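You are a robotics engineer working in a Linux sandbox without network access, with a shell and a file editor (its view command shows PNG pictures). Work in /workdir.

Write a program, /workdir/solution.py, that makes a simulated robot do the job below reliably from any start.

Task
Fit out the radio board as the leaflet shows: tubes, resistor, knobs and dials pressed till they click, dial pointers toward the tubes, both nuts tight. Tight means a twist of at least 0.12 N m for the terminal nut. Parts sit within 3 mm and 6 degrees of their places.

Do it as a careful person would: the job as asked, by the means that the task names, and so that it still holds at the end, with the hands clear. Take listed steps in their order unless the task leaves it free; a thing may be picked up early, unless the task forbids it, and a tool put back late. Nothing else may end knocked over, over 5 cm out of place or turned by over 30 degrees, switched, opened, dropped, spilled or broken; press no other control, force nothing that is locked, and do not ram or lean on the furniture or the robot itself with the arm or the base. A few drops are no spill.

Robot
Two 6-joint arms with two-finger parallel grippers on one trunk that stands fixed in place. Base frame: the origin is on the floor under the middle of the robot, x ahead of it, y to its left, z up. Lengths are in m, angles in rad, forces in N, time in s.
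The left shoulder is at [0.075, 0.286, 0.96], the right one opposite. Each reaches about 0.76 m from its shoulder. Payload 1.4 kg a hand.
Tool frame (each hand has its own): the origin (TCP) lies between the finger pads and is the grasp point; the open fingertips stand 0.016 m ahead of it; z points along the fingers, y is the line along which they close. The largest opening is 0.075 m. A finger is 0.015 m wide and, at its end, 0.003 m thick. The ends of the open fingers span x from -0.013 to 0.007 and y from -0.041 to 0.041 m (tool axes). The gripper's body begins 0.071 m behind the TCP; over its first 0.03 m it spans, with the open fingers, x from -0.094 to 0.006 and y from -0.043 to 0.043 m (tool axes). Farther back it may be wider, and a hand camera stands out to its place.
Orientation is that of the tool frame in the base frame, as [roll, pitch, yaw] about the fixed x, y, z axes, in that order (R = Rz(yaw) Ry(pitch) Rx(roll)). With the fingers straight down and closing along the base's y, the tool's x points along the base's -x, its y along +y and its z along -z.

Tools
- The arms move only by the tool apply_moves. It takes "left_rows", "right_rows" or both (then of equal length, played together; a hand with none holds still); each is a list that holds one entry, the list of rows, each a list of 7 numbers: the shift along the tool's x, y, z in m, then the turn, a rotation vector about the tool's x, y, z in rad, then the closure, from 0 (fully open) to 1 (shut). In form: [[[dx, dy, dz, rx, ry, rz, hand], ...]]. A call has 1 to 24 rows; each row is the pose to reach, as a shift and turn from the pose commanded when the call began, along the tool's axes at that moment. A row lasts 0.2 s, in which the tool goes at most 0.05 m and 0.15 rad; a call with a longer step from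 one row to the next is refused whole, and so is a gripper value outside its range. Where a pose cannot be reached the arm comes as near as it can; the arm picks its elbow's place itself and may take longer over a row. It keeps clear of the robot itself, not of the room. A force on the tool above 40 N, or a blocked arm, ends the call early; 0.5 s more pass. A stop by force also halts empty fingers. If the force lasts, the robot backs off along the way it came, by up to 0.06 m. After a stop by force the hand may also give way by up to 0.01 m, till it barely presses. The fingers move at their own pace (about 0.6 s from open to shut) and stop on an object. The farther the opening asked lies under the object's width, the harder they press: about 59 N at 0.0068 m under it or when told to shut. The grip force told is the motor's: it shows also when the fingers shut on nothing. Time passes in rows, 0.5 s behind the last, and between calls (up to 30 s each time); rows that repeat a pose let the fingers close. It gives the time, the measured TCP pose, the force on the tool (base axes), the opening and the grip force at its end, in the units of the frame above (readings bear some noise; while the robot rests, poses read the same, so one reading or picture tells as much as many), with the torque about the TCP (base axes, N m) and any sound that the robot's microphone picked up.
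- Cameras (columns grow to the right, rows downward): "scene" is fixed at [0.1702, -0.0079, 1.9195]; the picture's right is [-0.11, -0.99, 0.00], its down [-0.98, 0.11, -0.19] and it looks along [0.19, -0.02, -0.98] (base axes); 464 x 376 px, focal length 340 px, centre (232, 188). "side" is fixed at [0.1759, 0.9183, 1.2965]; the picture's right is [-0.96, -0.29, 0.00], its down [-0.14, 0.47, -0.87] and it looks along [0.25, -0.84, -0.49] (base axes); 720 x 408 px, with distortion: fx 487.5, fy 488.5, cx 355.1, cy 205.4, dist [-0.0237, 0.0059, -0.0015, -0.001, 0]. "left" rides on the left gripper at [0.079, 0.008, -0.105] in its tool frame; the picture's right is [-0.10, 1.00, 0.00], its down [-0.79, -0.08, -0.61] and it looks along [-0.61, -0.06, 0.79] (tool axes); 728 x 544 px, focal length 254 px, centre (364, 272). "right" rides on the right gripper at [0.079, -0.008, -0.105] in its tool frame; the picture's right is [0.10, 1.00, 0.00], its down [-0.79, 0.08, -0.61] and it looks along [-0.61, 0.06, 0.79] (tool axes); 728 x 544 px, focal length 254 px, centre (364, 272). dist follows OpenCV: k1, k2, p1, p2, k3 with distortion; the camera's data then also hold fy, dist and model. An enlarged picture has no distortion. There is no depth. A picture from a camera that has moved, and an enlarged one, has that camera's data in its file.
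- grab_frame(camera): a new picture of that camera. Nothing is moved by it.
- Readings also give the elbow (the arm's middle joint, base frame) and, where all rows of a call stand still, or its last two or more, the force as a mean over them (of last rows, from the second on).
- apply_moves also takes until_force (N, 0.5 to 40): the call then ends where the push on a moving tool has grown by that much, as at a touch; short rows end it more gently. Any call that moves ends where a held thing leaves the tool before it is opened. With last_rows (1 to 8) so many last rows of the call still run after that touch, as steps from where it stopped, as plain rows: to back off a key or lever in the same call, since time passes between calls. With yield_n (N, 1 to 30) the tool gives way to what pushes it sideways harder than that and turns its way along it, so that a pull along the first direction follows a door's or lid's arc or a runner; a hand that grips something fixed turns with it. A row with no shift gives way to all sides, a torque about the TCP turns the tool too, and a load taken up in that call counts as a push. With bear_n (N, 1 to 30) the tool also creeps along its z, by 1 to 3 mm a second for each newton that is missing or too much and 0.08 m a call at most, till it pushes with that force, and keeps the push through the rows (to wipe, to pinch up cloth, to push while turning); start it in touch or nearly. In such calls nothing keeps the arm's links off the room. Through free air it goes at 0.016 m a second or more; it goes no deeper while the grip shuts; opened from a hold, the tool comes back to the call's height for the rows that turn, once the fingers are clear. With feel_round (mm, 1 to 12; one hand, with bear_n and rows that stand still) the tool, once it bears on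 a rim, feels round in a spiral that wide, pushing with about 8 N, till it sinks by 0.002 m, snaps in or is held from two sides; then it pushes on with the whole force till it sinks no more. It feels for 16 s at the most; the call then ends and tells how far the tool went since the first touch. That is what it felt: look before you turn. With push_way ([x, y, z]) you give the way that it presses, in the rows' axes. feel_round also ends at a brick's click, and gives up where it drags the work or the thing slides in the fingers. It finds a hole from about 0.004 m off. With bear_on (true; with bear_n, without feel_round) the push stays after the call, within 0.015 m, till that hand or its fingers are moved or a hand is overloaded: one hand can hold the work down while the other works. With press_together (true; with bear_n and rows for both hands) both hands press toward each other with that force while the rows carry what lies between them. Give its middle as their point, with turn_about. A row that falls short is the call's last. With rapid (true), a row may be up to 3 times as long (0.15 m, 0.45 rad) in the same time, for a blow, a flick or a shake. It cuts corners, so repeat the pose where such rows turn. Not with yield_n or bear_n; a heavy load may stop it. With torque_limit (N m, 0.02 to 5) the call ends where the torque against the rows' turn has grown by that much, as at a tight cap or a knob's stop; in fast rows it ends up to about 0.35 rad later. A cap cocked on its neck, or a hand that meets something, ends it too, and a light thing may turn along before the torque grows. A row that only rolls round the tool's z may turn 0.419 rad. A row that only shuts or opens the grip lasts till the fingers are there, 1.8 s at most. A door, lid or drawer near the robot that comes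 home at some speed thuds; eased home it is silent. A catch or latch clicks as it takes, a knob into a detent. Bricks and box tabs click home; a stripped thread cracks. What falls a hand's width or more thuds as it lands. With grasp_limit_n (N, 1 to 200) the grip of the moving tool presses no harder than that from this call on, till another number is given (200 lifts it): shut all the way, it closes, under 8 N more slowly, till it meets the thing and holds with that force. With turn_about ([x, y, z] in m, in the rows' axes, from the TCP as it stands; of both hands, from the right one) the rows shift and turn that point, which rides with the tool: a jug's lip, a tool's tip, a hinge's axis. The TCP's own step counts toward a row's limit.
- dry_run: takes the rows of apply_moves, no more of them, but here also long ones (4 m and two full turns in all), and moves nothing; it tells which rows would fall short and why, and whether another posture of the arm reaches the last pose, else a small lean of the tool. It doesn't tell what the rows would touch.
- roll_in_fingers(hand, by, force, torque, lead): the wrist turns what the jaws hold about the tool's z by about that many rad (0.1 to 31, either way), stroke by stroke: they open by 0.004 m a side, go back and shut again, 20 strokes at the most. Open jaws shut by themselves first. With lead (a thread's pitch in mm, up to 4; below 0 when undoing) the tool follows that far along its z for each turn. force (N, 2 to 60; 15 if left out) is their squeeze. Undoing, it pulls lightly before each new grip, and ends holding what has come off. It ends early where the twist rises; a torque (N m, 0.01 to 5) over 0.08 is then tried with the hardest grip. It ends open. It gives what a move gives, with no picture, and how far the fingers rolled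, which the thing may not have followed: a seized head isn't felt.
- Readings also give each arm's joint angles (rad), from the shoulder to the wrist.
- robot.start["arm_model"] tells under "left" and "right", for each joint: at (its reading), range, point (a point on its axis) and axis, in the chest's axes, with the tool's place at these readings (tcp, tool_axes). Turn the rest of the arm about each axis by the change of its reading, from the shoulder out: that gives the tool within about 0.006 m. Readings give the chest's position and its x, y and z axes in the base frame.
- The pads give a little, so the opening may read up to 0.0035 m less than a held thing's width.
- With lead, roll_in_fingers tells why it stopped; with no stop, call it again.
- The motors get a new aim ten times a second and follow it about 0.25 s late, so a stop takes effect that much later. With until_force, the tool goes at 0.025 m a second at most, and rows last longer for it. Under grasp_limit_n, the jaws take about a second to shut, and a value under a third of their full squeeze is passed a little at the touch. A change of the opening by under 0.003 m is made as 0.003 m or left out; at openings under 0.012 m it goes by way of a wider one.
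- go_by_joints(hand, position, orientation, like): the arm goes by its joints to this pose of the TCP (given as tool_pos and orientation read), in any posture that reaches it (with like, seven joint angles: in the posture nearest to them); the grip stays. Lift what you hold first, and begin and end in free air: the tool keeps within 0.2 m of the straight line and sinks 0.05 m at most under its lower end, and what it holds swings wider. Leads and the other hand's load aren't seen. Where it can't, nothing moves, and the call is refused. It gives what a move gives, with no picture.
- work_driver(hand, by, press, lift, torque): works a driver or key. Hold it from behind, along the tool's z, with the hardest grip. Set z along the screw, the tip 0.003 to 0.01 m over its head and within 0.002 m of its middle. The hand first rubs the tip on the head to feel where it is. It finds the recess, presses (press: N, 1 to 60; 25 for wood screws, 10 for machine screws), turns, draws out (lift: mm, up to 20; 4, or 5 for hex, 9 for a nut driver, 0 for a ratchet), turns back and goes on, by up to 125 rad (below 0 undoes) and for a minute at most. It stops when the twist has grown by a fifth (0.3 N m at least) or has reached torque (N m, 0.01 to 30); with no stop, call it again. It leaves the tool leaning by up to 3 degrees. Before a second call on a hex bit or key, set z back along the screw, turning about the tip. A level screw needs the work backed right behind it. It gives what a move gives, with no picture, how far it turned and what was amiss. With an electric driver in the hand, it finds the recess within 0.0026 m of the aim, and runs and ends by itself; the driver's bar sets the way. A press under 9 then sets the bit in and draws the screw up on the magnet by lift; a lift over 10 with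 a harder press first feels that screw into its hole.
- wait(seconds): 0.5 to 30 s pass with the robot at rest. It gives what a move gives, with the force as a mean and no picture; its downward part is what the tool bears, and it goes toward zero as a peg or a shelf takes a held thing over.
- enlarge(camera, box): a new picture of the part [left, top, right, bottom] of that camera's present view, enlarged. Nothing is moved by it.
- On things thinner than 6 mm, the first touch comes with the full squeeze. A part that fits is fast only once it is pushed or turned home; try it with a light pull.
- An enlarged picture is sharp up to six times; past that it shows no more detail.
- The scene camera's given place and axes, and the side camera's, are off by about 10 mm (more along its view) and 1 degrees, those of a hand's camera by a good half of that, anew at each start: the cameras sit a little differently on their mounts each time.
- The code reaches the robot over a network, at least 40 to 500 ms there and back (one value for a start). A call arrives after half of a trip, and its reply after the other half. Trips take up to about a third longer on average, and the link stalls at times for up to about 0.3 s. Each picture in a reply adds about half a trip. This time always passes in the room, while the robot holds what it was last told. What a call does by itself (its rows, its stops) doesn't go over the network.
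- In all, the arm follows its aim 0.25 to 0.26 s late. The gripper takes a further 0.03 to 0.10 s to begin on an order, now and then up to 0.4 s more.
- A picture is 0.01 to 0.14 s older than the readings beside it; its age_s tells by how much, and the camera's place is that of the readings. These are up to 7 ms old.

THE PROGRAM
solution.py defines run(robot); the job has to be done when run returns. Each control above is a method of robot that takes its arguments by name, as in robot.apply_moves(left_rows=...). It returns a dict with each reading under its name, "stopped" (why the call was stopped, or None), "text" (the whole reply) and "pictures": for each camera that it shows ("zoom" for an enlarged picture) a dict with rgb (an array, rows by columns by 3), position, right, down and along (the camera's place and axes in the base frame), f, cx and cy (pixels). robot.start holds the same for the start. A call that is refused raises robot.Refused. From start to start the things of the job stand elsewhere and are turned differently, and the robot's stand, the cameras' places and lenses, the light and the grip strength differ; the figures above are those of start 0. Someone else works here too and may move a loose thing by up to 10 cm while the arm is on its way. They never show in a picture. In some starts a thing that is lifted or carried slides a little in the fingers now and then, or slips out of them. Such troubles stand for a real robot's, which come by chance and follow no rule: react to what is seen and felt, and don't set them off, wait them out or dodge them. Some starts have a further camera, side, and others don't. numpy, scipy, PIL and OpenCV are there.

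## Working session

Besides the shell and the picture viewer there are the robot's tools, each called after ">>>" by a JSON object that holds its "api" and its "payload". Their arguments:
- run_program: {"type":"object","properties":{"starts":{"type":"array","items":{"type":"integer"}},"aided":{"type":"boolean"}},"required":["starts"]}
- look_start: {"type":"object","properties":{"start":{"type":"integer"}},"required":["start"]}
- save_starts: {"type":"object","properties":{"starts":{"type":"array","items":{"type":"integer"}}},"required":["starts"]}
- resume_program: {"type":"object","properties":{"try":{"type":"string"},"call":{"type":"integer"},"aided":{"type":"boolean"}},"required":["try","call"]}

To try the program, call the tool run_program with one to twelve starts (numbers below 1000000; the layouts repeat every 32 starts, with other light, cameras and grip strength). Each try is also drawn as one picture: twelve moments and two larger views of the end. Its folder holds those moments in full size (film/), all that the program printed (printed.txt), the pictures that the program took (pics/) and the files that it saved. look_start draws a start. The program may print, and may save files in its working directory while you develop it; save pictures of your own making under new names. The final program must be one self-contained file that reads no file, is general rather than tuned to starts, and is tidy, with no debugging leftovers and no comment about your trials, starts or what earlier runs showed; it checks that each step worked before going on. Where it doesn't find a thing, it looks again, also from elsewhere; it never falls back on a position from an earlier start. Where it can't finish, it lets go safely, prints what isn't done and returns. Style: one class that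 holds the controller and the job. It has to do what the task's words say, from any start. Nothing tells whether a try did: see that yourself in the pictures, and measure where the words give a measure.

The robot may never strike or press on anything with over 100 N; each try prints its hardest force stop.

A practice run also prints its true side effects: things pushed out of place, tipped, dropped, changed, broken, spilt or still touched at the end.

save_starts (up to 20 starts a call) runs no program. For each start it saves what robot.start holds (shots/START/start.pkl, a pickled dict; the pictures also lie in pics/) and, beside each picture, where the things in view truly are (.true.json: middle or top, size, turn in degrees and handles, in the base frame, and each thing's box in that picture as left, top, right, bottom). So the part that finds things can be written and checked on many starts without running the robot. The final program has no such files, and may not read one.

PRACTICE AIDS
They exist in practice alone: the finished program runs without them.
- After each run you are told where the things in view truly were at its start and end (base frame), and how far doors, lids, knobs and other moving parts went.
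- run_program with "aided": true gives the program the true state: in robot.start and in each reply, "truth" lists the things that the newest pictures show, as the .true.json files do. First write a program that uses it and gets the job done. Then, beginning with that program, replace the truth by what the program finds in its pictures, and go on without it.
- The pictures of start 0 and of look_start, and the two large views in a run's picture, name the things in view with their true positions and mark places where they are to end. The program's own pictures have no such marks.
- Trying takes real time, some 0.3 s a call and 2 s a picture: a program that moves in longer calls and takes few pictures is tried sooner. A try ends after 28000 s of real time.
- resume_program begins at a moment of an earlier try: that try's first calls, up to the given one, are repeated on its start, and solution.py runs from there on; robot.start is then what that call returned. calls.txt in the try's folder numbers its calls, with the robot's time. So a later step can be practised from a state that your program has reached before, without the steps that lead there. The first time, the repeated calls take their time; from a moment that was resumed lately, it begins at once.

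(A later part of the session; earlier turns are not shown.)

View /workdir/runs/041_start213/film.png

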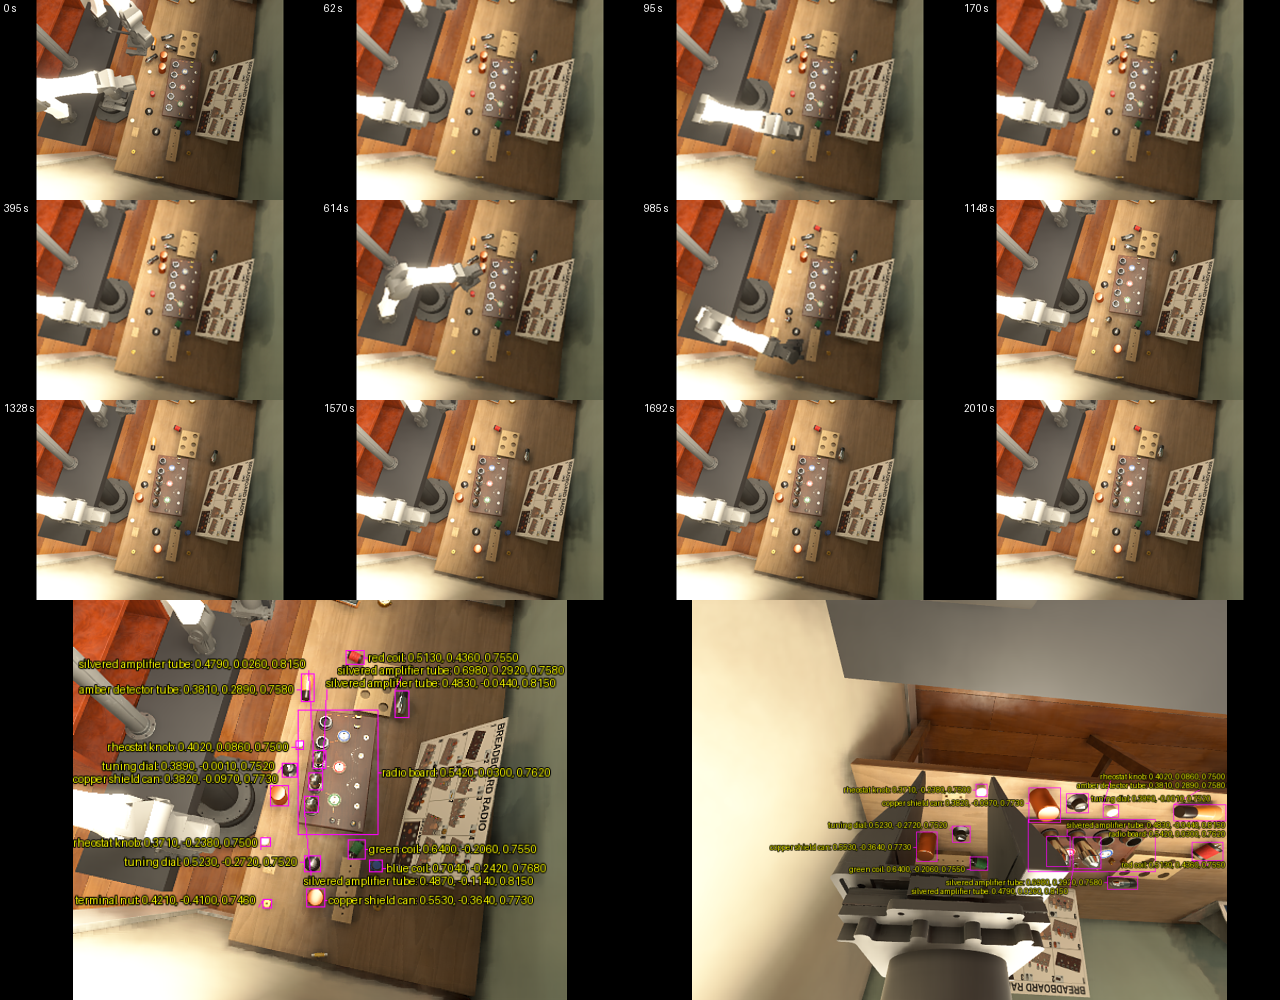

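```bash
cd /workdir && cat src/a_head.py src/f_handle.py
```

```text
"""Fit out the breadboard radio in the order of its leaflet.

Both arms calibrate themselves on the board's markings, find the loose parts
with the hand cameras and fit them one by one under visual control.
Poses are 4x4 matrices in the base frame and may come in batches.
"""
from contextlib import contextmanager, suppress
from types import SimpleNamespace

import cv2
import numpy as np
from scipy.optimize import least_squares
from scipy.spatial.transform import Rotation

MM = 1e-3
DEG = np.pi / 180
X, Y, Z = 0, 1, 2


def turn(axis, angle):
    """Pose turned about one coordinate axis."""
    angle = np.asarray(angle, float)
    pose = np.tile(np.eye(4), angle.shape + (1, 1))
    i, j = (axis + 1) % 3, (axis + 2) % 3
    pose[..., i, i] = pose[..., j, j] = np.cos(angle)
    pose[..., j, i] = np.sin(angle)
    pose[..., i, j] = -np.sin(angle)
    return pose


def shift(x=0.0, y=0.0, z=0.0):
    """Pose moved along the coordinate axes."""
    offset = np.stack(np.broadcast_arrays(x, y, z), -1)
    pose = np.tile(np.eye(4), offset.shape[:-1] + (1, 1))
    pose[..., :3, 3] = offset
    return pose


def invert(pose):
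    inverse = np.array(pose)
    inverse[..., :3, :3] = np.swapaxes(pose[..., :3, :3], -1, -2)
    inverse[..., :3, 3:] = -inverse[..., :3, :3] @ pose[..., :3, 3:]
    return inverse


def to_pose(step):
    """Pose from a shift followed by a rotation vector."""
    step = np.asarray(step, float)
    pose = shift(step[..., 0], step[..., 1], step[..., 2])
    pose[..., :3, :3] = Rotation.from_rotvec(step[..., 3:]).as_matrix()
    return pose


def to_step(pose):
    return np.concatenate([pose[..., :3, 3], Rotation.from_matrix(pose[..., :3, :3]).as_rotvec()], -1)


def carry(pose, points):
    """Points of a frame, seen from the frame that the pose is given in."""
    return points @ np.swapaxes(pose[..., :3, :3], -1, -2) + pose[..., None, :3, 3]


def length(vectors):
    return np.linalg.norm(vectors, axis=-1)


def unit(vectors):
    return vectors / (length(vectors)[..., None] + 1e-12)


def grid(*axes):
    """All combinations of the given values, as one flat array for each axis."""
    return [values.ravel() for values in np.meshgrid(*axes, indexing="ij")]


def wrap(angle, period=2 * np.pi):
    return (angle + period / 2) % period - period / 2


def first_of(entry):
    return entry[0]


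def is_upright(pose):
    return pose[2, 2] > 0.7


def heading_of(pose):
    return np.arctan2(pose[1, 0], pose[0, 0])


def pointing(heading, lean, roll=0.0):
    """Tool orientation: fingers down, leaning toward a heading, camera behind them."""
    return turn(Z, heading) @ turn(Y, np.pi - np.asarray(lean)) @ turn(Z, roll)


# The robot. Each joint is given by its axis and its offset from the joint before.
SIDE = {"left": 1, "right": -1}
OTHER = {"left": "right", "right": "left"}
JOINTS = ((Z, shift()), (Y, shift(0.02)), (Y, shift(z=0.264)),
          (Y, shift(-0.06, 0, 0.245)), (X, shift(z=0.074)), (Z, shift()))
FLANGE = shift(0.044, 0, 0.1663)
LOWEST = np.array([-2.5, -1.5, 0.36, -1.51, -1.51, -2.03])
HIGHEST = np.array([2.5, 2.0, 2.95, 1.51, 1.51, 2.03])
STIFFNESS = np.array([80.0, 80.0, 80.0, 10.0, 10.0, 10.0])
FRICTION_LAG = np.array([0.15, 0.4, 0.3, 0.25, 0.2, 0.2]) * DEG
JOINT_STEP = np.array([0.14, 0.14, 0.16, 0.25, 0.25, 0.3])
RUN_UP = np.array([0.7, 1.2, 1.0, 1.6, 1.6, 1.6]) * DEG
MASSES = ((1, 1.47, (0, 0, 0.132)), (2, 0.98, (-0.03, 0, 0.122)), (3, 0.47, (0, 0, 0.037)),
          (4, 0.4, (0, 0, 0.03)), (5, 0.7, (0.009, 0, 0.086)))
MOUNT = {"left": to_pose([0.0794, 0.0077, -0.1045, -0.4964, -0.5473, 1.6020]),
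         "right": to_pose([0.0791, -0.0077, -0.1040, -0.5332, -0.4845, 1.4156])}
OPENING = 0.075
FINGERTIP = (0, 0, 11 * MM)
FREE = (0, 0, 0)
PARKED = np.array([0, -0.29, 2.0, 1.44, 0, 0])
# Spread of an arm's errors: joint offsets, sag, foot pose and camera mount.
ARM_SPREAD = np.r_[0.01, 0.02, 0.02, 0.05, 0.05, 0.05, 1e-6, 0.001, 0.002, 0.006, 0.015, 1e-6,
                   [0.004] * 3, 0.015, 0.02, 0.002, [0.005] * 3, [0.008] * 3]
# Corners (x, z, thickness) of a finger and (x, y, z) of the gripper's body.
FINGER = np.array([(6, 16, 3), (-7, 16, 3), (6, -10, 8), (6, -45, 21), (6, -62, 21),
                   (-67, -36, 12), (-100, -52, 21), (-100, -62, 21)]) * MM
BODY = np.array(grid((-96, 7), (-46, 46), (-60, -90))).T * MM


def outward(hand, x, y):
    """Heading from an arm's foot to a place."""
    return np.arctan2(y - 0.3 * SIDE[hand], x - 0.06)


def chain(angles):
    """Frames of the six joints and of the tool, seen from the arm's foot."""
    frames = [np.eye(4)]
    for k, (axis, offset) in enumerate(JOINTS):
        frames.append(frames[-1] @ offset @ turn(axis, angles[..., k]))
    return frames[1:] + [frames[-1] @ FLANGE]


def solve_chain(pose):
    """Joint angles, elbow up, for a tool pose seen from the arm's foot; NaN out of reach."""
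    wrist = pose @ invert(FLANGE)
    swing = np.arctan2(wrist[..., 1, 3], wrist[..., 0, 3])
    wrist = turn(Z, -swing) @ wrist
    pitch = np.arctan2(wrist[..., 0, 2], wrist[..., 2, 2]) % (2 * np.pi)
    out = wrist[..., 0, 3] - 0.02 - 0.074 * np.sin(pitch)
    up = wrist[..., 2, 3] - 0.074 * np.cos(pitch)
    upper, fore = 0.264, np.hypot(0.06, 0.245)
    cosine = (out ** 2 + up ** 2 - upper ** 2 - fore ** 2) / (2 * upper * fore)
    bend = np.where(abs(cosine) < 1, np.arccos(np.clip(cosine, -1, 1)), np.nan)
    shoulder = np.arctan2(out, up) - np.arctan2(fore * np.sin(bend), upper + fore * cosine)
    elbow = bend + np.arctan2(0.06, 0.245)
    return np.stack([swing, shoulder, elbow, pitch - shoulder - elbow, -np.arcsin(np.clip(wrist[..., 1, 2], -1, 1)),
                     np.arctan2(wrist[..., 1, 0], wrist[..., 1, 1])], -1)


def joint_torques(frames, point, force, joints=6):
    """Torques that a force at a point puts on the first joints."""
    torques = np.zeros(point.shape[:-1] + (6,))
    for k in range(joints):
        moment = np.cross(point - frames[k][..., :3, 3], force)
        torques[..., k] = (moment * frames[k][..., :3, JOINTS[k][0]]).sum(-1)
    return torques


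def weight_torques(angles):
    frames = chain(angles)
    return sum(joint_torques(frames, (frames[k] @ np.r_[centre, 1])[..., :3], (0, 0, -9.81 * mass), k + 1)
               for k, mass, centre in MASSES)


def finger_corners(width):
    """Corners of both fingers in the tool frame."""
    x, z, thickness = np.vstack([FINGER, FINGER * (1, 1, 0)]).T
    return [np.c_[x, side * (width / 2 + thickness), z] for side in (-1, 1)]

    # Handling

    def aimed(self, hand):
        return self.tool(hand, self.arms[hand].target)

    def grip(self, hand, width):
        arm = self.arms[hand]
        arm.width = width
        self.play(hand, [arm.target], arm.force)
        return self.reply[hand + "_width"]

    def has_slipped(self, hand):
        part = self.arms[hand].held
        return part is not None and self.reply[hand + "_width"] < part.kind.grip[0]

    def glide(self, hand, pose, spacing=8 * MM, force=FREE):
        """Move the tool straight to a pose."""
        self.play(hand, self.line(hand, self.aimed(hand), pose, spacing), force)

    def bear(self, hand, force, steps=3):
        """Push with a force, by aiming as far off as the soft joints give."""
        self.play(hand, [self.arms[hand].target] * steps, force)

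    def close_in(self, hand, part, grasp):
        """Bring the tool by sight to a pose in a resting part's frame, going on only while it is in line."""
        back, lead = BACK_OFF, np.zeros(3)
        goal = part.pose @ grasp @ shift(z=-back)
        self.travel(hand, self.solve(hand, goal))
        for _ in range(6):
            view = self.hide_hand(self.look(hand, corners_of(part.kind, part.pose, 8 * MM)))
            fit = self.refit(view, part.kind, part.pose)
            if fit.share < 0.33 or length(fit.pose[:3, 3] - part.pose[:3, 3]) > 12 * MM:
                raise Failed("it is no longer where it was")
            part.pose, tool = fit.pose, self.tool(hand, view.angles)
            miss = (invert(tool) @ part.pose @ grasp @ shift(z=-back))[:3, 3]
            note('  see', fit.share, back * 1e3, miss * 1e3, lead * 1e3)
            if not back and length(miss * (1, 0.6, 1)) < 1.7 * MM:
                return
            lead += 0.6 * (invert(tool) @ goal)[:3, 3] * (not back, 1, not back)
            back = max(back - 2 * BACK_OFF / 3, 0) if abs(miss[1]) < 0.6 * GAP else back
            goal = part.pose @ grasp @ shift(z=-back)
            self.glide(hand, goal @ shift(*lead))
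        if back:
            raise Failed("the hand does not get in line with it")

    def drag(self, part, hand, touch, way):
        """Draw a part that no grasp reaches toward open ground, under the shut fingertips."""
        self.grip(hand, 0)
        self.close_in(hand, part, invert(part.pose) @ shift(z=2 * HOVER) @ part.pose @ touch)
        self.glide(hand, shift(z=-2 * HOVER) @ self.aimed(hand), 1.5 * MM, (0, 0, -2.5))
        part.pose = shift(*way) @ part.pose
        self.glide(hand, shift(*way) @ self.aimed(hand), 4 * MM, (0, 0, -2.5))
        self.bear(hand, FREE)
        self.glide(hand, shift(z=LIFT) @ self.aimed(hand))
        self.leave(hand, part)

    def slide_board(self, way):
        """Take the empty board by a socket and slide it along the table, easing its weight a little."""
        hand, tool = self.plan_slide(way)
        self.grip(hand, SOCKET_SPAN + 2 * GAP)
        self.travel(hand, self.solve(hand, shift(z=LIFT) @ tool))
        self.glide(hand, tool, 4 * MM)
        self.board_lost = True
        if self.grip(hand, 0) > SOCKET_SPAN - 5 * MM:
            note('socket', self.reply[hand + '_width'] * 1e3)
            with suppress(Stopped):
                self.glide(hand, shift(*way) @ tool, 3 * MM, BOARD_DRAG * (unit(way) + (0, 0, 0.2)))
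            note('slid', self.reply[hand + '_wrist_force'], S(invert(self.aimed(hand)) @ self.tool(hand)), self.reply[hand + '_width'] * 1e3)
            self.bear(hand, FREE, 5)
        self.grip(hand, SOCKET_SPAN + 2 * GAP)
        self.glide(hand, shift(z=LIFT) @ self.aimed(hand))

    def leave(self, hand, part):
        """A part that is left leaning or tipped settles in its own way, so its pose is no longer known."""
        part.last_seen = middle_of(part.kind, part.pose)
        if abs(np.arccos(np.clip(part.pose[2, 2], -1, 1)) - part.kind.tilts[:, 0]).min() > 2 * DEG:
            self.park(hand)
            part.pose = None

    def take(self, hand, part, grasp):
        """Close in on a part and grip it."""
        arm = self.arms[hand]
        self.grip(hand, jaws(part.kind, GAP))
        self.close_in(hand, part, grasp)
        width = self.grip(hand, 0)
        note('gripped', width * 1e3)
        if not -5 * MM < width - jaws(part.kind, 0) < 2 * MM:
            self.grip(hand, jaws(part.kind, GAP))
            raise Failed("the fingers did not close on it properly")
        arm.grasp = arm.first_grasp = centred(invert(part.pose) @ self.tool(hand))
        arm.held, part.pose = part, None

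    def pick(self, hand, part, grasp):
        """Take a part, lift it and see how it sits in the fingers."""
        self.take(hand, part, grasp)
        self.glide(hand, shift(z=LIFT) @ self.aimed(hand))
        self.see_held(hand)

    def let_go(self, hand, pose):
        """Leave the held part at this pose and draw back as far as the arm can."""
        arm = self.arms[hand]
        with suppress(Stopped):
            self.bear(hand, FREE, 2)
        part, arm.held = arm.held, None
        part.pose, part.last_seen = pose, middle_of(part.kind, pose)
        self.grip(hand, jaws(part.kind, GAP))
        try:
            self.glide(hand, self.aimed(hand) @ shift(z=-BACK_OFF))
        except Failed:
            self.withdraw(hand)

    def landing(self, hand, stopovers):
        """A pose to leave the held part in and its height over the table; as a last resort, at any tilt."""
        part = self.arms[hand].held
        anyhow = np.vstack([self.bare_places(part, tilt, 60) @ laid(part.kind, tilt) for tilt in np.arange(0, 181, 15) * DEG])
        anyhow = anyhow @ turn(Z, self.random.uniform(0, 7, len(anyhow)))
        for (poses, onward), heights in ((stopovers, (0, 3, 6, 12)), ((anyhow, 0), (0, 8, 16, 30))):
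            for height in np.multiply(heights, MM):
                pose = self.destination(hand, shift(z=height) @ poses, onward)
                if pose is not None:
                    return pose, height
        raise Failed("there is no room to put it down")

    def set_down(self, hand, stopovers=None):
        """Put the held part on the bare table, where it can be taken up well again."""
        arm, part = self.arms[hand], self.arms[hand].held
        pose, height = self.landing(hand, stopovers or self.stopovers(part))
        self.travel(hand, self.solve(hand, shift(z=LIFT) @ pose @ arm.grasp))
        try:
            self.see_held(hand)
        except Failed:
            if self.has_slipped(hand):
                raise
        self.glide(hand, shift(z=5 * MM) @ pose @ arm.grasp)
        self.glide(hand, shift(z=-1.5 * MM) @ pose @ arm.grasp, 2 * MM)
        self.let_go(hand, shift(z=-height) @ pose)
        note('down', np.arccos(pose[2, 2].clip(-1, 1)) / DEG, describe(pose @ arm.grasp), height * 1e3)
        self.leave(hand, part)

    def align(self, hand, seat, play):
        """Bring the held part by sight to a pose on the board."""
        arm, goal = self.arms[hand], self.aimed(hand)
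        for gain in (1, 0.7, 0.5, 0.5, 0.5, 0.5):
            self.ease_in(hand, goal, shift(z=-HOVER) @ goal)
            seen = self.measure(hand, seat)
            miss = to_step(invert(seen) @ settle_spin(arm.held.kind, seat, seen))
            note(' align', (seen - seat)[:3, 3] * 1e3, miss[3:] / DEG)
            if length(miss[:3]) > 25 * MM or length(miss[3:]) > 25 * DEG:
                raise Failed("it has shifted in the fingers")
            if length((seen - seat)[:3, 3] * (1, 1, 0.2)) < play and length(miss[3:] * (1, 1, 0.7)) < 1.5 * DEG:
                break
            goal = goal @ invert(arm.grasp) @ to_pose(gain * miss) @ arm.grasp
        return seen

    def probe(self, hand, spot, seat):
        """Bear on a mount with the held part, harder if it only just bites; gives how far it is off its seat."""
        for push in (4, 10):
            if spot.guided:
                self.bear(hand, (0, 0, -push), 4)
            miss = (self.measure(hand, seat) - seat)[:3, 3]
            note(' probe', miss * 1e3, self.reply[hand + '_wrist_force'], push)
            if not (spot.guided and spot.caught <= miss[2] < spot.biting):
                break
        return miss

    def enter(self, hand, spot, seat):
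        """Lower the held part into its mount; where it lands beside it, lift it and try the likeliest spot left."""
        self.travel(hand, self.solve(hand, self.board @ shift(z=spot.headroom) @ seat @ self.arms[hand].grasp))
        if spot.headroom > spot.entry + 20 * MM:
            self.align(hand, shift(z=spot.headroom) @ seat, 2.5 * MM)
        self.glide(hand, shift(z=spot.entry + HOVER - spot.headroom) @ self.aimed(hand))
        sight = (seat - invert(self.board) @ self.camera(hand))[:2, 3]
        aims, chances, lead = carry(turn(Z, np.arctan2(sight[1], sight[0])), AIMS)[:, :2], CHANCES, np.zeros(2)
        spins = list(SPINS * bool(spot.kind.extras))
        for _ in SPINS:
            aim = aims[chances.argmax()]
            seen = self.align(hand, shift(*(aim + lead), spot.entry + HOVER) @ seat @ turn(Z, spins[0]), 1 * MM)
            top = self.aimed(hand)
            self.glide(hand, shift(z=spot.lowered - (seen - seat)[2, 3]) @ top, 2 * MM)
            miss = self.probe(hand, spot, seat)
            if spot.guided and miss[2] < spot.caught and length(miss[:2]) < 4.5 * MM:
                return self.glide(hand, shift(z=-spot.lowered) @ self.aimed(hand), force=(0, 0, -4))
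            if not spot.guided and miss[2] < spot.lowered + 5.5 * MM and length(miss[:2] * (0.8, 1)) < 1.7 * MM:
                return None
            self.glide(hand, top)
            near = np.exp(-0.5 * (length(aims - miss[:2]) / MM) ** 2)
            if spot.guided and miss[2] < spot.biting:
                chances, spins = chances * (near + 0.05), spins[1:]
            else:
                chances, lead = chances * (1.1 - near), np.clip(lead + 0.6 * (aim - miss[:2]), -2.5 * MM, 2.5 * MM)
        raise Failed("it does not go into its place")

    def press(self, hand):
        """Push the held part harder and harder; tells whether it clicked."""
        for force in PUSHES:
            if "snap" not in str(self.sounds):
                with suppress(Stopped):
                    self.bear(hand, force)
                note(' press', force, self.sounds[-1], self.reply[hand + '_wrist_force'], self.reply['stopped'] and 'stop')
        return "snap" in str(self.sounds)

    def press_home(self, hand, part, seat):
        """Press the held part until it clicks. Where no click is heard, a light pull tells whether it is fast."""
        height = 0.0
        if not self.press(hand):
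            self.bear(hand, FREE)
            height = (self.measure(hand, seat) - seat)[2, 3]
            self.glide(hand, shift(z=height + 8 * MM) @ self.aimed(hand), 3 * MM)
            part.seated = (self.measure(hand, seat) - seat)[2, 3] < height + 3 * MM
            note(' pull', height * 1e3, part.seated)
            if not part.seated:
                raise Failed("it does not click")
            self.glide(hand, shift(z=-8 * MM) @ self.aimed(hand))
        self.let_go(hand, self.board @ shift(z=height) @ seat)
        if height > 1.5 * MM:
            raise Failed("it sticks short of its place")

    def insert(self, hand, part, pose):
        """Put the held part in its place, let go of it and make sure that it is there."""
        seat = invert(self.board) @ pose
        self.sounds = []
        self.enter(hand, part.place, seat)
        if part.place.snaps:
            part.seated = True
            self.press_home(hand, part, seat)
        else:
            self.let_go(hand, self.board @ seat)
            self.check_place(part, hand)
        if not part.seated:
            raise Failed("it does not sit right")

    def press_again(self, part):
        """Take a part that sticks in its mount anew, and press it home."""
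        options = [(cost, hand, grasp) for hand in SIDE for grasp, cost in zip(*self.holds(hand, part, part.pose))]
        if not options:
            raise Failed("no grasp reaches it")
        _, hand, grasp = min(options, key=first_of)
        seat = invert(self.board) @ part.pose
        seat[2, 3] = part.place.seat[2, 3]
        self.sounds = []
        self.take(hand, part, grasp)
        self.press_home(hand, part, seat)

    # Tightening

    def plan_strokes(self, part):
        """The hand, and its grasps in clockwise order, that give the longest free stroke round a nut."""
        seat, best = self.board @ part.place.seat, (0, None, None)
        for hand in SIDE:
            obstacles = self.obstacles(hand, without=part)
            for lean in np.arange(-0.6, 1.1, 0.1):
                grasps = (shift(z=part.kind.grip[1:].mean()) @ pointing(-np.arange(NOTCHES) * 2 * np.pi / NOTCHES, lean)
                          @ shift(2.5 * MM, 0, -8.5 * MM))
                free = sum(self.rate_poses(hand, shift(z=depth) @ seat @ grasps, obstacles, jaws(part.kind, 4 * MM))
                           for depth in (0, -THREAD, LIFT)) < 15
                runs = np.array([np.roll(free, -k) for k in range(NOTCHES // 2)]).cumprod(0).sum(0)
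                merit = (runs.max() - 3) * (1 - 0.3 * abs(lean))
                if merit > best[0]:
                    best = merit, hand, np.roll(grasps, -runs.argmax(), 0)[:runs.max()]
        if best[1] is None:
            raise Failed("there is no room to turn it")
        note('strokes', best[1], len(best[2]), describe(seat @ best[2][len(best[2]) // 2]))
        return best[1:]

    def sweep(self, hand, poses):
        """Pass through these tool poses; gives the twist about the vertical that is felt at the end."""
        angles = self.solve(hand, poses)
        if np.isnan(angles).any(1).all():
            raise Failed("the way leads out of reach")
        self.play(hand, angles[~np.isnan(angles).any(1)])
        return self.reply[hand + "_ft_torque"][2]

    def tighten(self, part):
        """Run a nut down in a light grip, which slips once it is seated, and then pull it tight in a hard one."""
        hand, grasps = self.plan_strokes(part)
        loose, middle = jaws(part.kind, 4 * MM), len(grasps) // 2
        seat = self.board @ part.place.seat
        part.pose = shift(z=part.pose[2, 3] - seat[2, 3]) @ seat
        self.grip(hand, loose)
        self.travel(hand, self.solve(hand, shift(z=LIFT) @ part.pose @ grasps[middle]))
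        self.glide(hand, shift(z=12 * MM) @ part.pose @ grasps[middle])
        self.glide(hand, self.see_seated(part, hand)[1] @ grasps[middle])
        self.sweep(hand, self.aimed(hand) @ invert(grasps[middle]) @ grasps[:middle][::-1])
        advance, idle, passes = PITCH * (len(grasps) - 1) / NOTCHES, [], 0
        for stroke in range(int(1.8 * THREAD / advance) + 4):
            if stroke % round(PITCH / advance) == 0:
                error, pose = self.see_seated(part, hand)
                if error is None:
                    raise Failed("it does not show on its post")
                part.pose, pose = part.pose @ shift(z=error[2, 3]), pose @ shift(z=error[2, 3])
            nearly_down = len(idle) > 1 and seat[2, 3] - part.pose[2, 3] > THREAD - 1.2 * MM
            way = pose @ shift(z=-np.linspace(0, advance, len(grasps))) @ grasps
            self.grip(hand, jaws(part.kind, -1.8 * MM))
            idle.append(self.sweep(hand, way[:-2] if nearly_down else way))
            if nearly_down:
                twist = self.pull_tight(hand, pose, way[-3], np.median(idle))
                passes = passes + 1 + (twist > AMPLE_TWIST) if twist > TWIST else 0
            note(' stroke', stroke, (seat - part.pose)[2, 3] * 1e3, idle[-1], passes, self.reply[hand + '_width'])
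            self.grip(hand, loose)
            if passes >= 4:
                return self.glide(hand, shift(z=LIFT) @ self.aimed(hand))
            if not passes:
                part.pose, pose = part.pose @ shift(z=-advance), pose @ shift(z=-advance)
            self.sweep(hand, way[-3 if nearly_down else -1::-1])
        raise Failed("it does not get tight")

    def pull_tight(self, hand, pose, tool, idle):
        """Turn a nut on by small steps in the hardest grip; gives the highest twist that it has borne."""
        self.grip(hand, 0)
        highest = 0.0
        for angle in np.arange(3, 16, 3) * DEG:
            twist = self.sweep(hand, pose @ turn(Z, [-angle, -angle]) @ invert(pose) @ tool) - idle
            note('  twist', twist, self.sounds[-1])
            highest = max(highest, twist)
            if highest > AMPLE_TWIST or (angle > 5 * DEG and highest < 0.4 * TWIST):
                break
        return highest
```

```bash
cd /workdir && cat src/d_plan.py
```

```text
    # Keeping clear

    def part_blocks(self, without=None):
        return [item for part in self.parts if part is not without and part.pose is not None
                for item in blocks_of(part.kind, part.pose)]

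    def things(self, without=None):
        """Obstacles on and around the table."""
        board = [place_block(self.board, item) for item in BOARD_BLOCKS if self.board_history]
        return TRUNK + self.walls + self.racks + self.reserved + board + self.part_blocks(without)

    @contextmanager
    def reserving(self, blocks):
        """Count these blocks among the obstacles for a while."""
        self.reserved = list(blocks)
        try:
            yield
        finally:
            self.reserved = []

    def obstacles(self, hand, without=None):
        """Everything that this arm must not touch; the other one is parked whenever it moves."""
        centres, _ = self.balls(OTHER[hand], PARKED, OPENING)
        return self.things(without) + [block(shift(*centre), 0, 0, -0.065, 0.065, 0.09)
                                       for centre in centres[[0, 52, 58, 59, 63]]]

    def balls(self, hand, angles, width, load=None):
        """Centres and radii of balls that cover the arm from the forearm on, and what it carries."""
        errors = self.arms[hand].errors
        frames = chain(angles + errors[:6] + errors[6:12] * weight_torques(angles))
        foot = foot_pose(hand, errors)
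        groups = [(frames[-1], hand_balls(width))] + [(frames[k], balls) for k, balls in LINK_BALLS.items()]
        groups += [] if load is None else [(frames[-1], load)]
        return (np.concatenate([carry(foot @ frame, balls[:, :3]) for frame, balls in groups], -2),
                np.concatenate([balls[:, 3] for _, balls in groups]))

    def clearances(self, hand, angles, obstacles):
        """Room around each ball of the arm and of the part that it holds."""
        arm = self.arms[hand]
        width, load = arm.width, None
        if arm.held:
            width, balls = jaws(arm.held.kind, 0), arm.held.kind.balls
            load = np.c_[carry(invert(arm.grasp), balls[:, :3]), balls[:, 3]]
        centres, radii = self.balls(hand, angles, width, load)
        return distance_to(obstacles, centres) - radii

    def park(self, hand):
        if abs(self.arms[hand].target - PARKED).max() > 0.05:
            self.travel(hand, PARKED)

    def wander(self, hand, angles):
        """Postures near the given ones, mostly with the tool higher or drawn back."""
        draw, count = self.random.uniform, len(angles)
        spread = draw(0.01, 0.12, count)
        shake = self.random.normal(size=(count, 6)) * spread[:, None]
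        moved = self.solve(hand, shift(z=draw(0, 0.06 + spread)) @ self.tool(hand, angles) @ shift(z=-draw(0, spread))
                           @ to_pose(shake * (0.5, 0.5, 0.5, 2, 2, 2)))
        bent = np.clip(angles + shake * (2, 1, 2, 4, 4, 4) - np.outer(spread, (0, 3, 0, 0, 0, 0)), LOWEST, HIGHEST)
        return np.where(np.isnan(moved).any(1, keepdims=True), bent, moved)

    def travel(self, hand, goal):
        """Move to these motor angles by a short way that keeps clear of everything; ways are grown from both ends."""
        if np.isnan(goal).any():
            raise Failed("the goal is out of reach")
        self.park(OTHER[hand])
        ends, obstacles = np.array([self.arms[hand].target, goal]), self.obstacles(hand)
        room = self.clearances(hand, ends, obstacles)

        def is_clear(starts, stops):
            angles = np.linspace(starts, stops, 17, axis=1)[:, 1:]
            away = abs(angles[:, :, None] - ends).max(-1)[..., None]
            needed = np.minimum((room - 2 * MM + 0.03 * away).min(2), 22 * MM)
            return (self.clearances(hand, angles, obstacles) > needed).all((1, 2))

        trees = [[end[None]] for end in ends]
        for attempt in range(16):
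            tips = [np.array([way[-1] for way in tree]) for tree in trees]
            spent = [np.array([length(np.diff(way, axis=0)).sum() + 0.2 * len(way) for way in tree]) for tree in trees]
            totals = spent[0][:, None] + spent[1] + length(tips[0][:, None] - tips[1])
            pairs = np.argsort((totals * self.random.random(totals.shape) ** (attempt / 5) ** 2).ravel())[:120]
            out, back = np.unravel_index(pairs[np.argsort(totals.flat[pairs])], totals.shape)
            for k in np.flatnonzero(is_clear(tips[0][out], tips[1][back]))[:1]:
                return self.play(hand, np.vstack([trees[0][out[k]][1:], trees[1][back[k]][::-1]]))
            for tree, tip in zip(trees, tips):
                parents = self.random.integers(len(tree), size=40)
                grown = self.wander(hand, tip[parents])
                tree += [np.vstack([tree[parents[k]], grown[k]]) for k in np.flatnonzero(is_clear(tip[parents], grown))]
        raise Failed("there is no free way")

    def vantage(self, hand, point, cost, distance):
        """Motor angles from which the camera sees the point well; cost rates the way from point to camera."""
        draw, count = self.random.uniform, 6000
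        tools = pointing(outward(hand, *point[:2]) + draw(-1.6, 1.6, count), draw(-0.3, 1.1, count),
                         1.5 * draw(-1, 1, count) ** 3)
        ray = unit(np.c_[draw(-0.5, 0.5, count), draw(-0.75, -0.15, count), np.ones(count)])
        seen = carry(MOUNT[hand], ray * draw(*distance, count)[:, None])
        tools[:, :3, 3] = point - (tools[:, :3, :3] @ seen[..., None])[..., 0]
        angles, eyes = self.solve(hand, tools), (tools @ MOUNT[hand])[:, :3, 3]
        costs = cost(eyes - point) + 0.1 * length(angles - self.arms[hand].target)
        order = np.argsort(costs)[:np.isfinite(costs).sum()]
        obstacles = self.obstacles(hand)
        for first in range(0, len(order), 200):
            batch = order[first:first + 200]
            sight = point + unit(eyes[batch] - point)[:, None] * np.linspace(0.055, distance[0], 8)[:, None]
            free = ((self.clearances(hand, angles[batch], obstacles).min(1) > 25 * MM)
                    & (distance_to(obstacles, sight).min(1) > 8 * MM))
            if free.any():
                return costs[batch[free][0]], angles[batch[free][0]], hand
        return np.inf, None, hand

    # Choosing grasps

    def rate_poses(self, hand, tools, obstacles, width, care=1.0):
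        """Cost of having the tool at these poses: small where there is room and the joints are free."""
        angles, costs = self.solve(hand, tools), np.full(len(tools), np.inf)
        reached = ~np.isnan(angles).any(1)
        if reached.any():
            centres, radii = self.balls(hand, angles[reached], width)
            needed = 0.4 * MM + 0.05 * length(centres - tools[reached, None, :3, 3])
            spare = (distance_to(obstacles, centres) - radii - needed) / (2 * MM + needed)
            slack = np.minimum(angles - LOWEST, HIGHEST - angles)[reached]
            crowding = np.sqrt(np.exp(-2 * np.maximum(spare, -1)).sum(1))
            strain = 2 * np.exp(-slack / 0.1).sum(1) + (np.maximum(0.85 - angles[reached, 2], 0) / 0.17) ** 2
            costs[reached] = np.where(spare.min(1) > care - 1, crowding + strain, np.inf)
        return costs

    def rate_grasps(self, hand, part, poses, grasps, fitting):
        """Cost of taking the part from these poses or leaving it there, or else of fitting it there."""
        tools, kind_of_part = poses @ grasps, part.kind
        costs = np.where(tools[:, 2, 2] < -0.25, 0.0, np.inf)
        others, care = self.obstacles(hand, without=part), 0.5 if self.arms[hand].held else 1.0
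        stages = ((tools, GAP, 1.0), (tools @ shift(z=-BACK_OFF), GAP, 0.2), (tools @ shift(z=-BACK_OFF / 2), GAP, 0.2),
                  (shift(z=part.place.headroom if fitting else LIFT) @ tools, 0, 0.2))
        for stage, gap, weight in stages:
            alive = np.isfinite(costs)
            costs[alive] += weight * self.rate_poses(hand, stage[alive], others, jaws(kind_of_part, gap), care)
        alive = np.isfinite(costs)
        tools, held = tools[alive], invert(grasps[alive])
        # The hand's camera has to see the part, past other things and not from its end.
        eye, spine = MOUNT[hand][:3, 3], carry(held, np.outer((0.2, 0.5, 0.8), (0, 0, kind_of_part.height)))
        sight = (spine[:, :, None] + np.linspace(0.25, 0.85, 5)[:, None] * (eye - spine[:, :, None])).reshape(-1, 15, 3)
        hidden = (distance_to(others, carry(tools, sight)) < 4 * MM).reshape(-1, 3, 5).any(2).mean(1)
        facing = (unit(eye - held[:, :3, 3]) * held[:, :3, 2]).sum(1)
        costs[alive] += 9 * hidden ** 2 + np.interp(facing, (0.9, 0.97), (0, 80 * kind_of_part.height if fitting else 1))
        if fitting and len(kind_of_part.marks):
            costs[alive] += np.interp(facing, (0.37, 0.5), (1.2, 0))
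        if fitting and part.place.snaps:
            # Pressing aims the soft arm well past the seat, and that aim has to be clear of the trunk.
            room = gap_to(TRUNK, carry(tools, HAND_BALLS[:, :3])) - HAND_BALLS[:, 3]
            costs[alive] += np.maximum(25 * MM - room.min(1), 0) / (4 * MM)
        return costs

    def holds(self, hand, part, pose, fitting=False):
        """Grasps that this hand can take on the part at the pose, with their costs."""
        values, found = self.random.random((30000, 5)), []
        for _ in range(3):
            grasps, contact = to_grasps(part.kind, values)
            wanted = min(13 * MM, 0.9 * np.ptp(part.kind.grip[1:]))
            costs = np.where(contact > 0.3 * wanted, 2.5 * np.maximum(1 - contact / wanted, 0), np.inf)
            alive = np.flatnonzero(np.isfinite(costs) & ((pose @ grasps)[:, 2, 2] < -0.25))
            alive = alive[~np.isnan(self.solve(hand, pose @ grasps[alive])).any(1)][:2500]
            balls = hand_balls(jaws(part.kind, GAP))
            own = distance_to(blocks_of(part.kind, shift(z=2)), carry(shift(z=2) @ grasps[alive], balls[:, :3]))
            alive = alive[(own - balls[:, 3]).min(1) > 1.5 * MM]
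            costs = costs[alive] + self.rate_grasps(hand, part, pose, grasps[alive], fitting)
            good = np.isfinite(costs)
            found.append((grasps[alive][good], costs[good]))
            if good.sum() > 500 or not len(alive):
                break
            values = self.random.choice(values[alive][good | ~good.any()], 6000) + self.random.normal(size=(6000, 5)) * (
                0.15, 0.02, 0.015, 0.15, 0.15)
            values = np.where(np.arange(5) == 1, values % 1, np.clip(values, 0, 1))
        return tuple(np.concatenate(column) for column in zip(*found))

    def is_graspable(self, part):
        return any(self.holds(hand, part, part.pose)[1].min(initial=np.inf) < 4.5 for hand in SIDE)

    def hindrance_to(self, part, or_drag):
        """The loose neighbour, if any, that keeps the hands from grasping a part or, if asked, from dragging it."""
        middle, hindrance = middle_of(part.kind, part.pose), None
        loose = sorted(((length(middle_of(other.kind, other.pose) - middle), other, other.pose) for other in self.parts
                        if other is not part and other.pose is not None and not other.seated), key=first_of)
        for distance, other, _ in loose:
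            if distance < 0.2 and not hindrance:
                other.pose = None
                hindrance = other if self.is_graspable(part) or (or_drag and self.plan_drag(part)) else None
        for _, other, pose in loose:
            other.pose = pose
        note('hindrance', hindrance and hindrance.kind.name)
        return hindrance

    def best_at(self, hand, part, holds, poses, count, fitting=False):
        """For each pose, the best of these holds there: its cost in all, the grasp and the part's turn."""
        grasps, costs = holds
        if not len(costs):
            return np.full(len(poses), np.inf), poses, poses
        odds = np.exp(-(costs - costs.min()) / 1.5)
        chosen = self.random.choice(len(costs), len(poses) * count, p=odds / odds.sum())
        spins, period = self.random.uniform(0, 2 * np.pi, len(chosen)), part.kind.period
        spun = np.repeat(poses, count, 0) @ turn(Z, period * np.round(spins / period) if period else spins)
        totals = costs[chosen] + self.rate_grasps(hand, part, spun, grasps[chosen], fitting)
        best = totals.reshape(-1, count).argmin(1) + count * np.arange(len(poses))
        return totals[best], grasps[chosen][best], spun[best]

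    def bare_places(self, part, tilt, count):
        """Up to so many places on the table, turned anyhow, that have room for the part at this tilt."""
        inner = cv2.erode(np.uint8(self.table), np.ones((41, 41))) > 0
        spots = self.random.choice(MAP[inner & (abs(MAP_Y) < 0.48) & (MAP_X < 0.62)], 40 * count)
        places = shift(*spots.T) @ turn(Z, self.random.uniform(0, 7, len(spots)))
        return places[room_round(part.kind, places @ laid(part.kind, tilt), self.things(part)) > 15 * MM][:count]

    def stopovers(self, part):
        """Poses in which the part can be left on the bare table, and the cost of going on from each to its seat.

        Some are tipped, so that the part settles into a rest that the hand could not turn it to.
        """
        draw, kind_of_part, places, rests = self.random.uniform, part.kind, [], []
        for tilt, leeway in kind_of_part.tilts[kind_of_part.tilts[:, 0] < np.pi]:
            places += list(self.bare_places(part, tilt, 300 if tilt else 120))
            rests += [(tilt, leeway)] * (len(places) - len(rests))
        places, (tilts, leeways), spins = np.array(places), np.array(rests).T, turn(Z, draw(0, 7, len(places)))
        poses = places @ laid(kind_of_part, tilts) @ spins
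        seat = self.board @ part.place.seat
        costs = [self.best_at(hand, part, self.holds(hand, part, seat, fitting=True), poses, 120)[0] for hand in SIDE]
        # Where a second stopover is needed, it helps to lie near a good one and much like it.
        costs, roll = np.min(costs, 0), np.arctan2(poses[:, 2, 1], poses[:, 2, 0])
        apart = 3 * length(poses[:, None, :3, 2] - poses[:, :3, 2]) + 10 * length(poses[:, None, :3, 3] - poses[:, :3, 3])
        if kind_of_part.period:
            apart += 10 * abs(wrap(roll[:, None] - roll, kind_of_part.period)) * np.outer(tilts > 0, tilts > 0)
        costs = np.minimum(costs, 8 + (np.minimum(costs, 30) + apart).min(1))
        # A coil stands on its pins only just, and what rolls a little near the trunk is hard to get at.
        costs += 8 * bool(kind_of_part.extras) * (tilts == 0) + np.interp(places[:, 0, 3], (0.24, 0.32), (2, 0))
        chosen, tips = np.tile(np.flatnonzero(leeways), 2), draw(0.3, 1, 2 * np.count_nonzero(leeways))
        tipped = places[chosen] @ laid(kind_of_part, tilts[chosen] + tips * leeways[chosen]) @ spins[chosen]
        return np.concatenate([poses, tipped]), np.r_[costs, costs[chosen] + 2 + 3 * tips ** 2]

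    def plan_pick(self, part, stopovers=None):
        """A hand and grasp that take the part to its seat, or else to one of the stopovers given with them; or None."""
        holds = {hand: self.holds(hand, part, part.pose) for hand in SIDE}

        def best(poses, onward, count, fitting=False):
            options = []
            for hand in SIDE:
                costs, grasps, _ = self.best_at(hand, part, holds[hand], poses, count, fitting)
                options.append(((costs + onward).min(), hand, grasps[np.argmin(costs + onward)]))
            return min(options, key=first_of)

        direct = (np.inf,) if stopovers else best((self.board @ part.place.seat)[None], 0, 5000, fitting=True)
        note('plan', {hand: (len(holds[hand][1]), holds[hand][1].min(initial=99)) for hand in SIDE}, 'direct', direct[:2])
        if direct[0] < 6:
            return *direct[1:], None
        stopovers = stopovers or self.stopovers(part)
        detour = best(*stopovers, 120)
        note('detour', detour[:2], stopovers[1].min())
        if np.isinf(min(direct[0], detour[0])):
            return None
        return (*direct[1:], None) if direct[0] < detour[0] + 2 else (*detour[1:], stopovers)

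    def destination(self, hand, poses, onward=0, fitting=False):
        """The best of these poses for the part as it is held now, or None if there is no room for the hand."""
        arm = self.arms[hand]
        count = 8 if arm.held.kind.period else max(60, 1000 // len(poses))
        costs, _, spun = self.best_at(hand, arm.held, (arm.grasp[None], np.zeros(1)), poses, count, fitting)
        note('destination', (costs + onward).min())
        return spun[np.argmin(costs + onward)] if np.isfinite(costs).any() else None

    def board_way(self):
        """The shift that brings all places on the board into easy reach, as far as the furniture allows."""
        ahead = (self.board @ np.array([spot.seat for spot in PLACES]))[:, 0, 3]
        ways = np.outer(np.linspace(0, 1, 21), (max(NEAREST - ahead.min(), 0) + min(FARTHEST - ahead.max(), 0), 0, 0))
        points = np.array(grid(np.linspace(-0.19, 0.19, 20), np.linspace(-0.1, 0.1, 11), (-0.02, 0))).T
        room = gap_to(self.walls + self.racks, carry(shift(*ways.T) @ self.board, points)).min(1)
        return ways[np.cumprod(room >= min(room[0], 3 * MM)).sum() - 1]

    def plan_slide(self, way):
        """A hand and its pose round one of the sockets, best one that leads the board's middle on this way."""
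        draw, count, options = self.random.uniform, 6000, []
        sockets = carry(self.board, np.c_[self.random.choice(SOCKETS, count), np.full(count, 17)] * MM)
        tools = shift(*sockets.T) @ pointing(draw(0, 2 * np.pi, count), draw(-0.3, 0.7, count)) @ invert(shift(*FINGERTIP))
        for hand in SIDE:
            costs = sum(self.rate_poses(hand, stage @ tools, self.obstacles(hand), SOCKET_SPAN + 2 * GAP)
                        for stage in (shift(), shift(z=LIFT), shift(*way + (0, 0, LIFT))))
            costs += 30 * (1 - unit(sockets - self.board[:3, 3]) @ unit(way))
            options.append((costs.min(), hand, tools[costs.argmin()]))
        cost, hand, tool = min(options, key=first_of)
        note('slide', cost, hand, way * 1e3, describe(tool), (invert(self.board) @ tool)[:3, 3] * 1e3)
        if np.isinf(cost):
            raise Failed("no grasp reaches a socket")
        return hand, tool

    def best_drag(self, hand, part, on_top):
        """Cost, hand, its pose on the part (in the part's frame) and the way to draw the part."""
        draw, count, kind_of_part, middle = self.random.uniform, 6000, part.kind, middle_of(part.kind, part.pose)
        headings = outward(hand, *middle[:2]) + np.pi * draw(-1, 1, count) ** 3
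        tools, facing = to_touches(kind_of_part, part.pose, headings, draw(0.5, 1.25, count),
                                   self.random.choice((-np.pi / 2, 0, np.pi / 2), count), on_top)
        ways = (turn(Z, headings + draw(-0.6, 0.6, count)) @ (-1, 0, 0, 0))[:, :3] * draw(0.025, 0.1, count)[:, None]
        # A steep side hooks the part well, but would tip a tall one.
        costs = (40 * length((middle + ways)[:, :2] - (0.42, 0.28 * SIDE[hand])) - 3 * (facing * unit(ways)).sum(1)
                 * (1 if middle[2] - TABLE < kind_of_part.radius * 1.2 else 0))
        things, obstacles = self.things(part), self.obstacles(hand, without=part)
        needed = min(room_round(kind_of_part, part.pose, things) - 1 * MM, 4 * MM)
        for stage in [shift(*(share * ways).T) for share in (0, 0.3, 0.65, 1)]:
            alive = np.isfinite(costs)
            costs[alive] += np.where(room_round(kind_of_part, stage[alive] @ part.pose, things) > needed, 0, np.inf)
            costs[alive] += 0.4 * self.rate_poses(hand, stage[alive] @ tools[alive], obstacles, 0)
        for stage in (tools @ shift(z=-BACK_OFF), shift(*(ways + (0, 0, LIFT)).T) @ tools):
            alive = np.isfinite(costs)
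            costs[alive] += 0.1 * self.rate_poses(hand, stage[alive], obstacles, 0)
        return costs.min(), hand, invert(part.pose) @ tools[costs.argmin()], ways[costs.argmin()]

    def plan_drag(self, part):
        """The best way to draw a part out, or None; where ways are scarce, more are tried."""
        # A part that seems to reach into the wall shows that the wall stands farther off.
        sunk = min(gap_to(self.walls[:1], surface_of(part.kind, part.pose)).min(), 0)
        self.walls[0] = place_block(shift(y=sunk), self.walls[0])
        squat = abs(part.pose[2, 2]) > 0.99 and part.kind.height < 2 * part.kind.radius
        for rounds, on_top in [(1, False), (10, False)] + [(10, True)] * int(squat):
            cost, *plan = min((self.best_drag(hand, part, on_top) for hand in [*SIDE] * rounds), key=first_of)
            note('drag', on_top, cost, plan[0], describe(part.pose @ plan[1]), plan[2] * 1e3)
            if np.isfinite(cost):
                return plan
        return None
```

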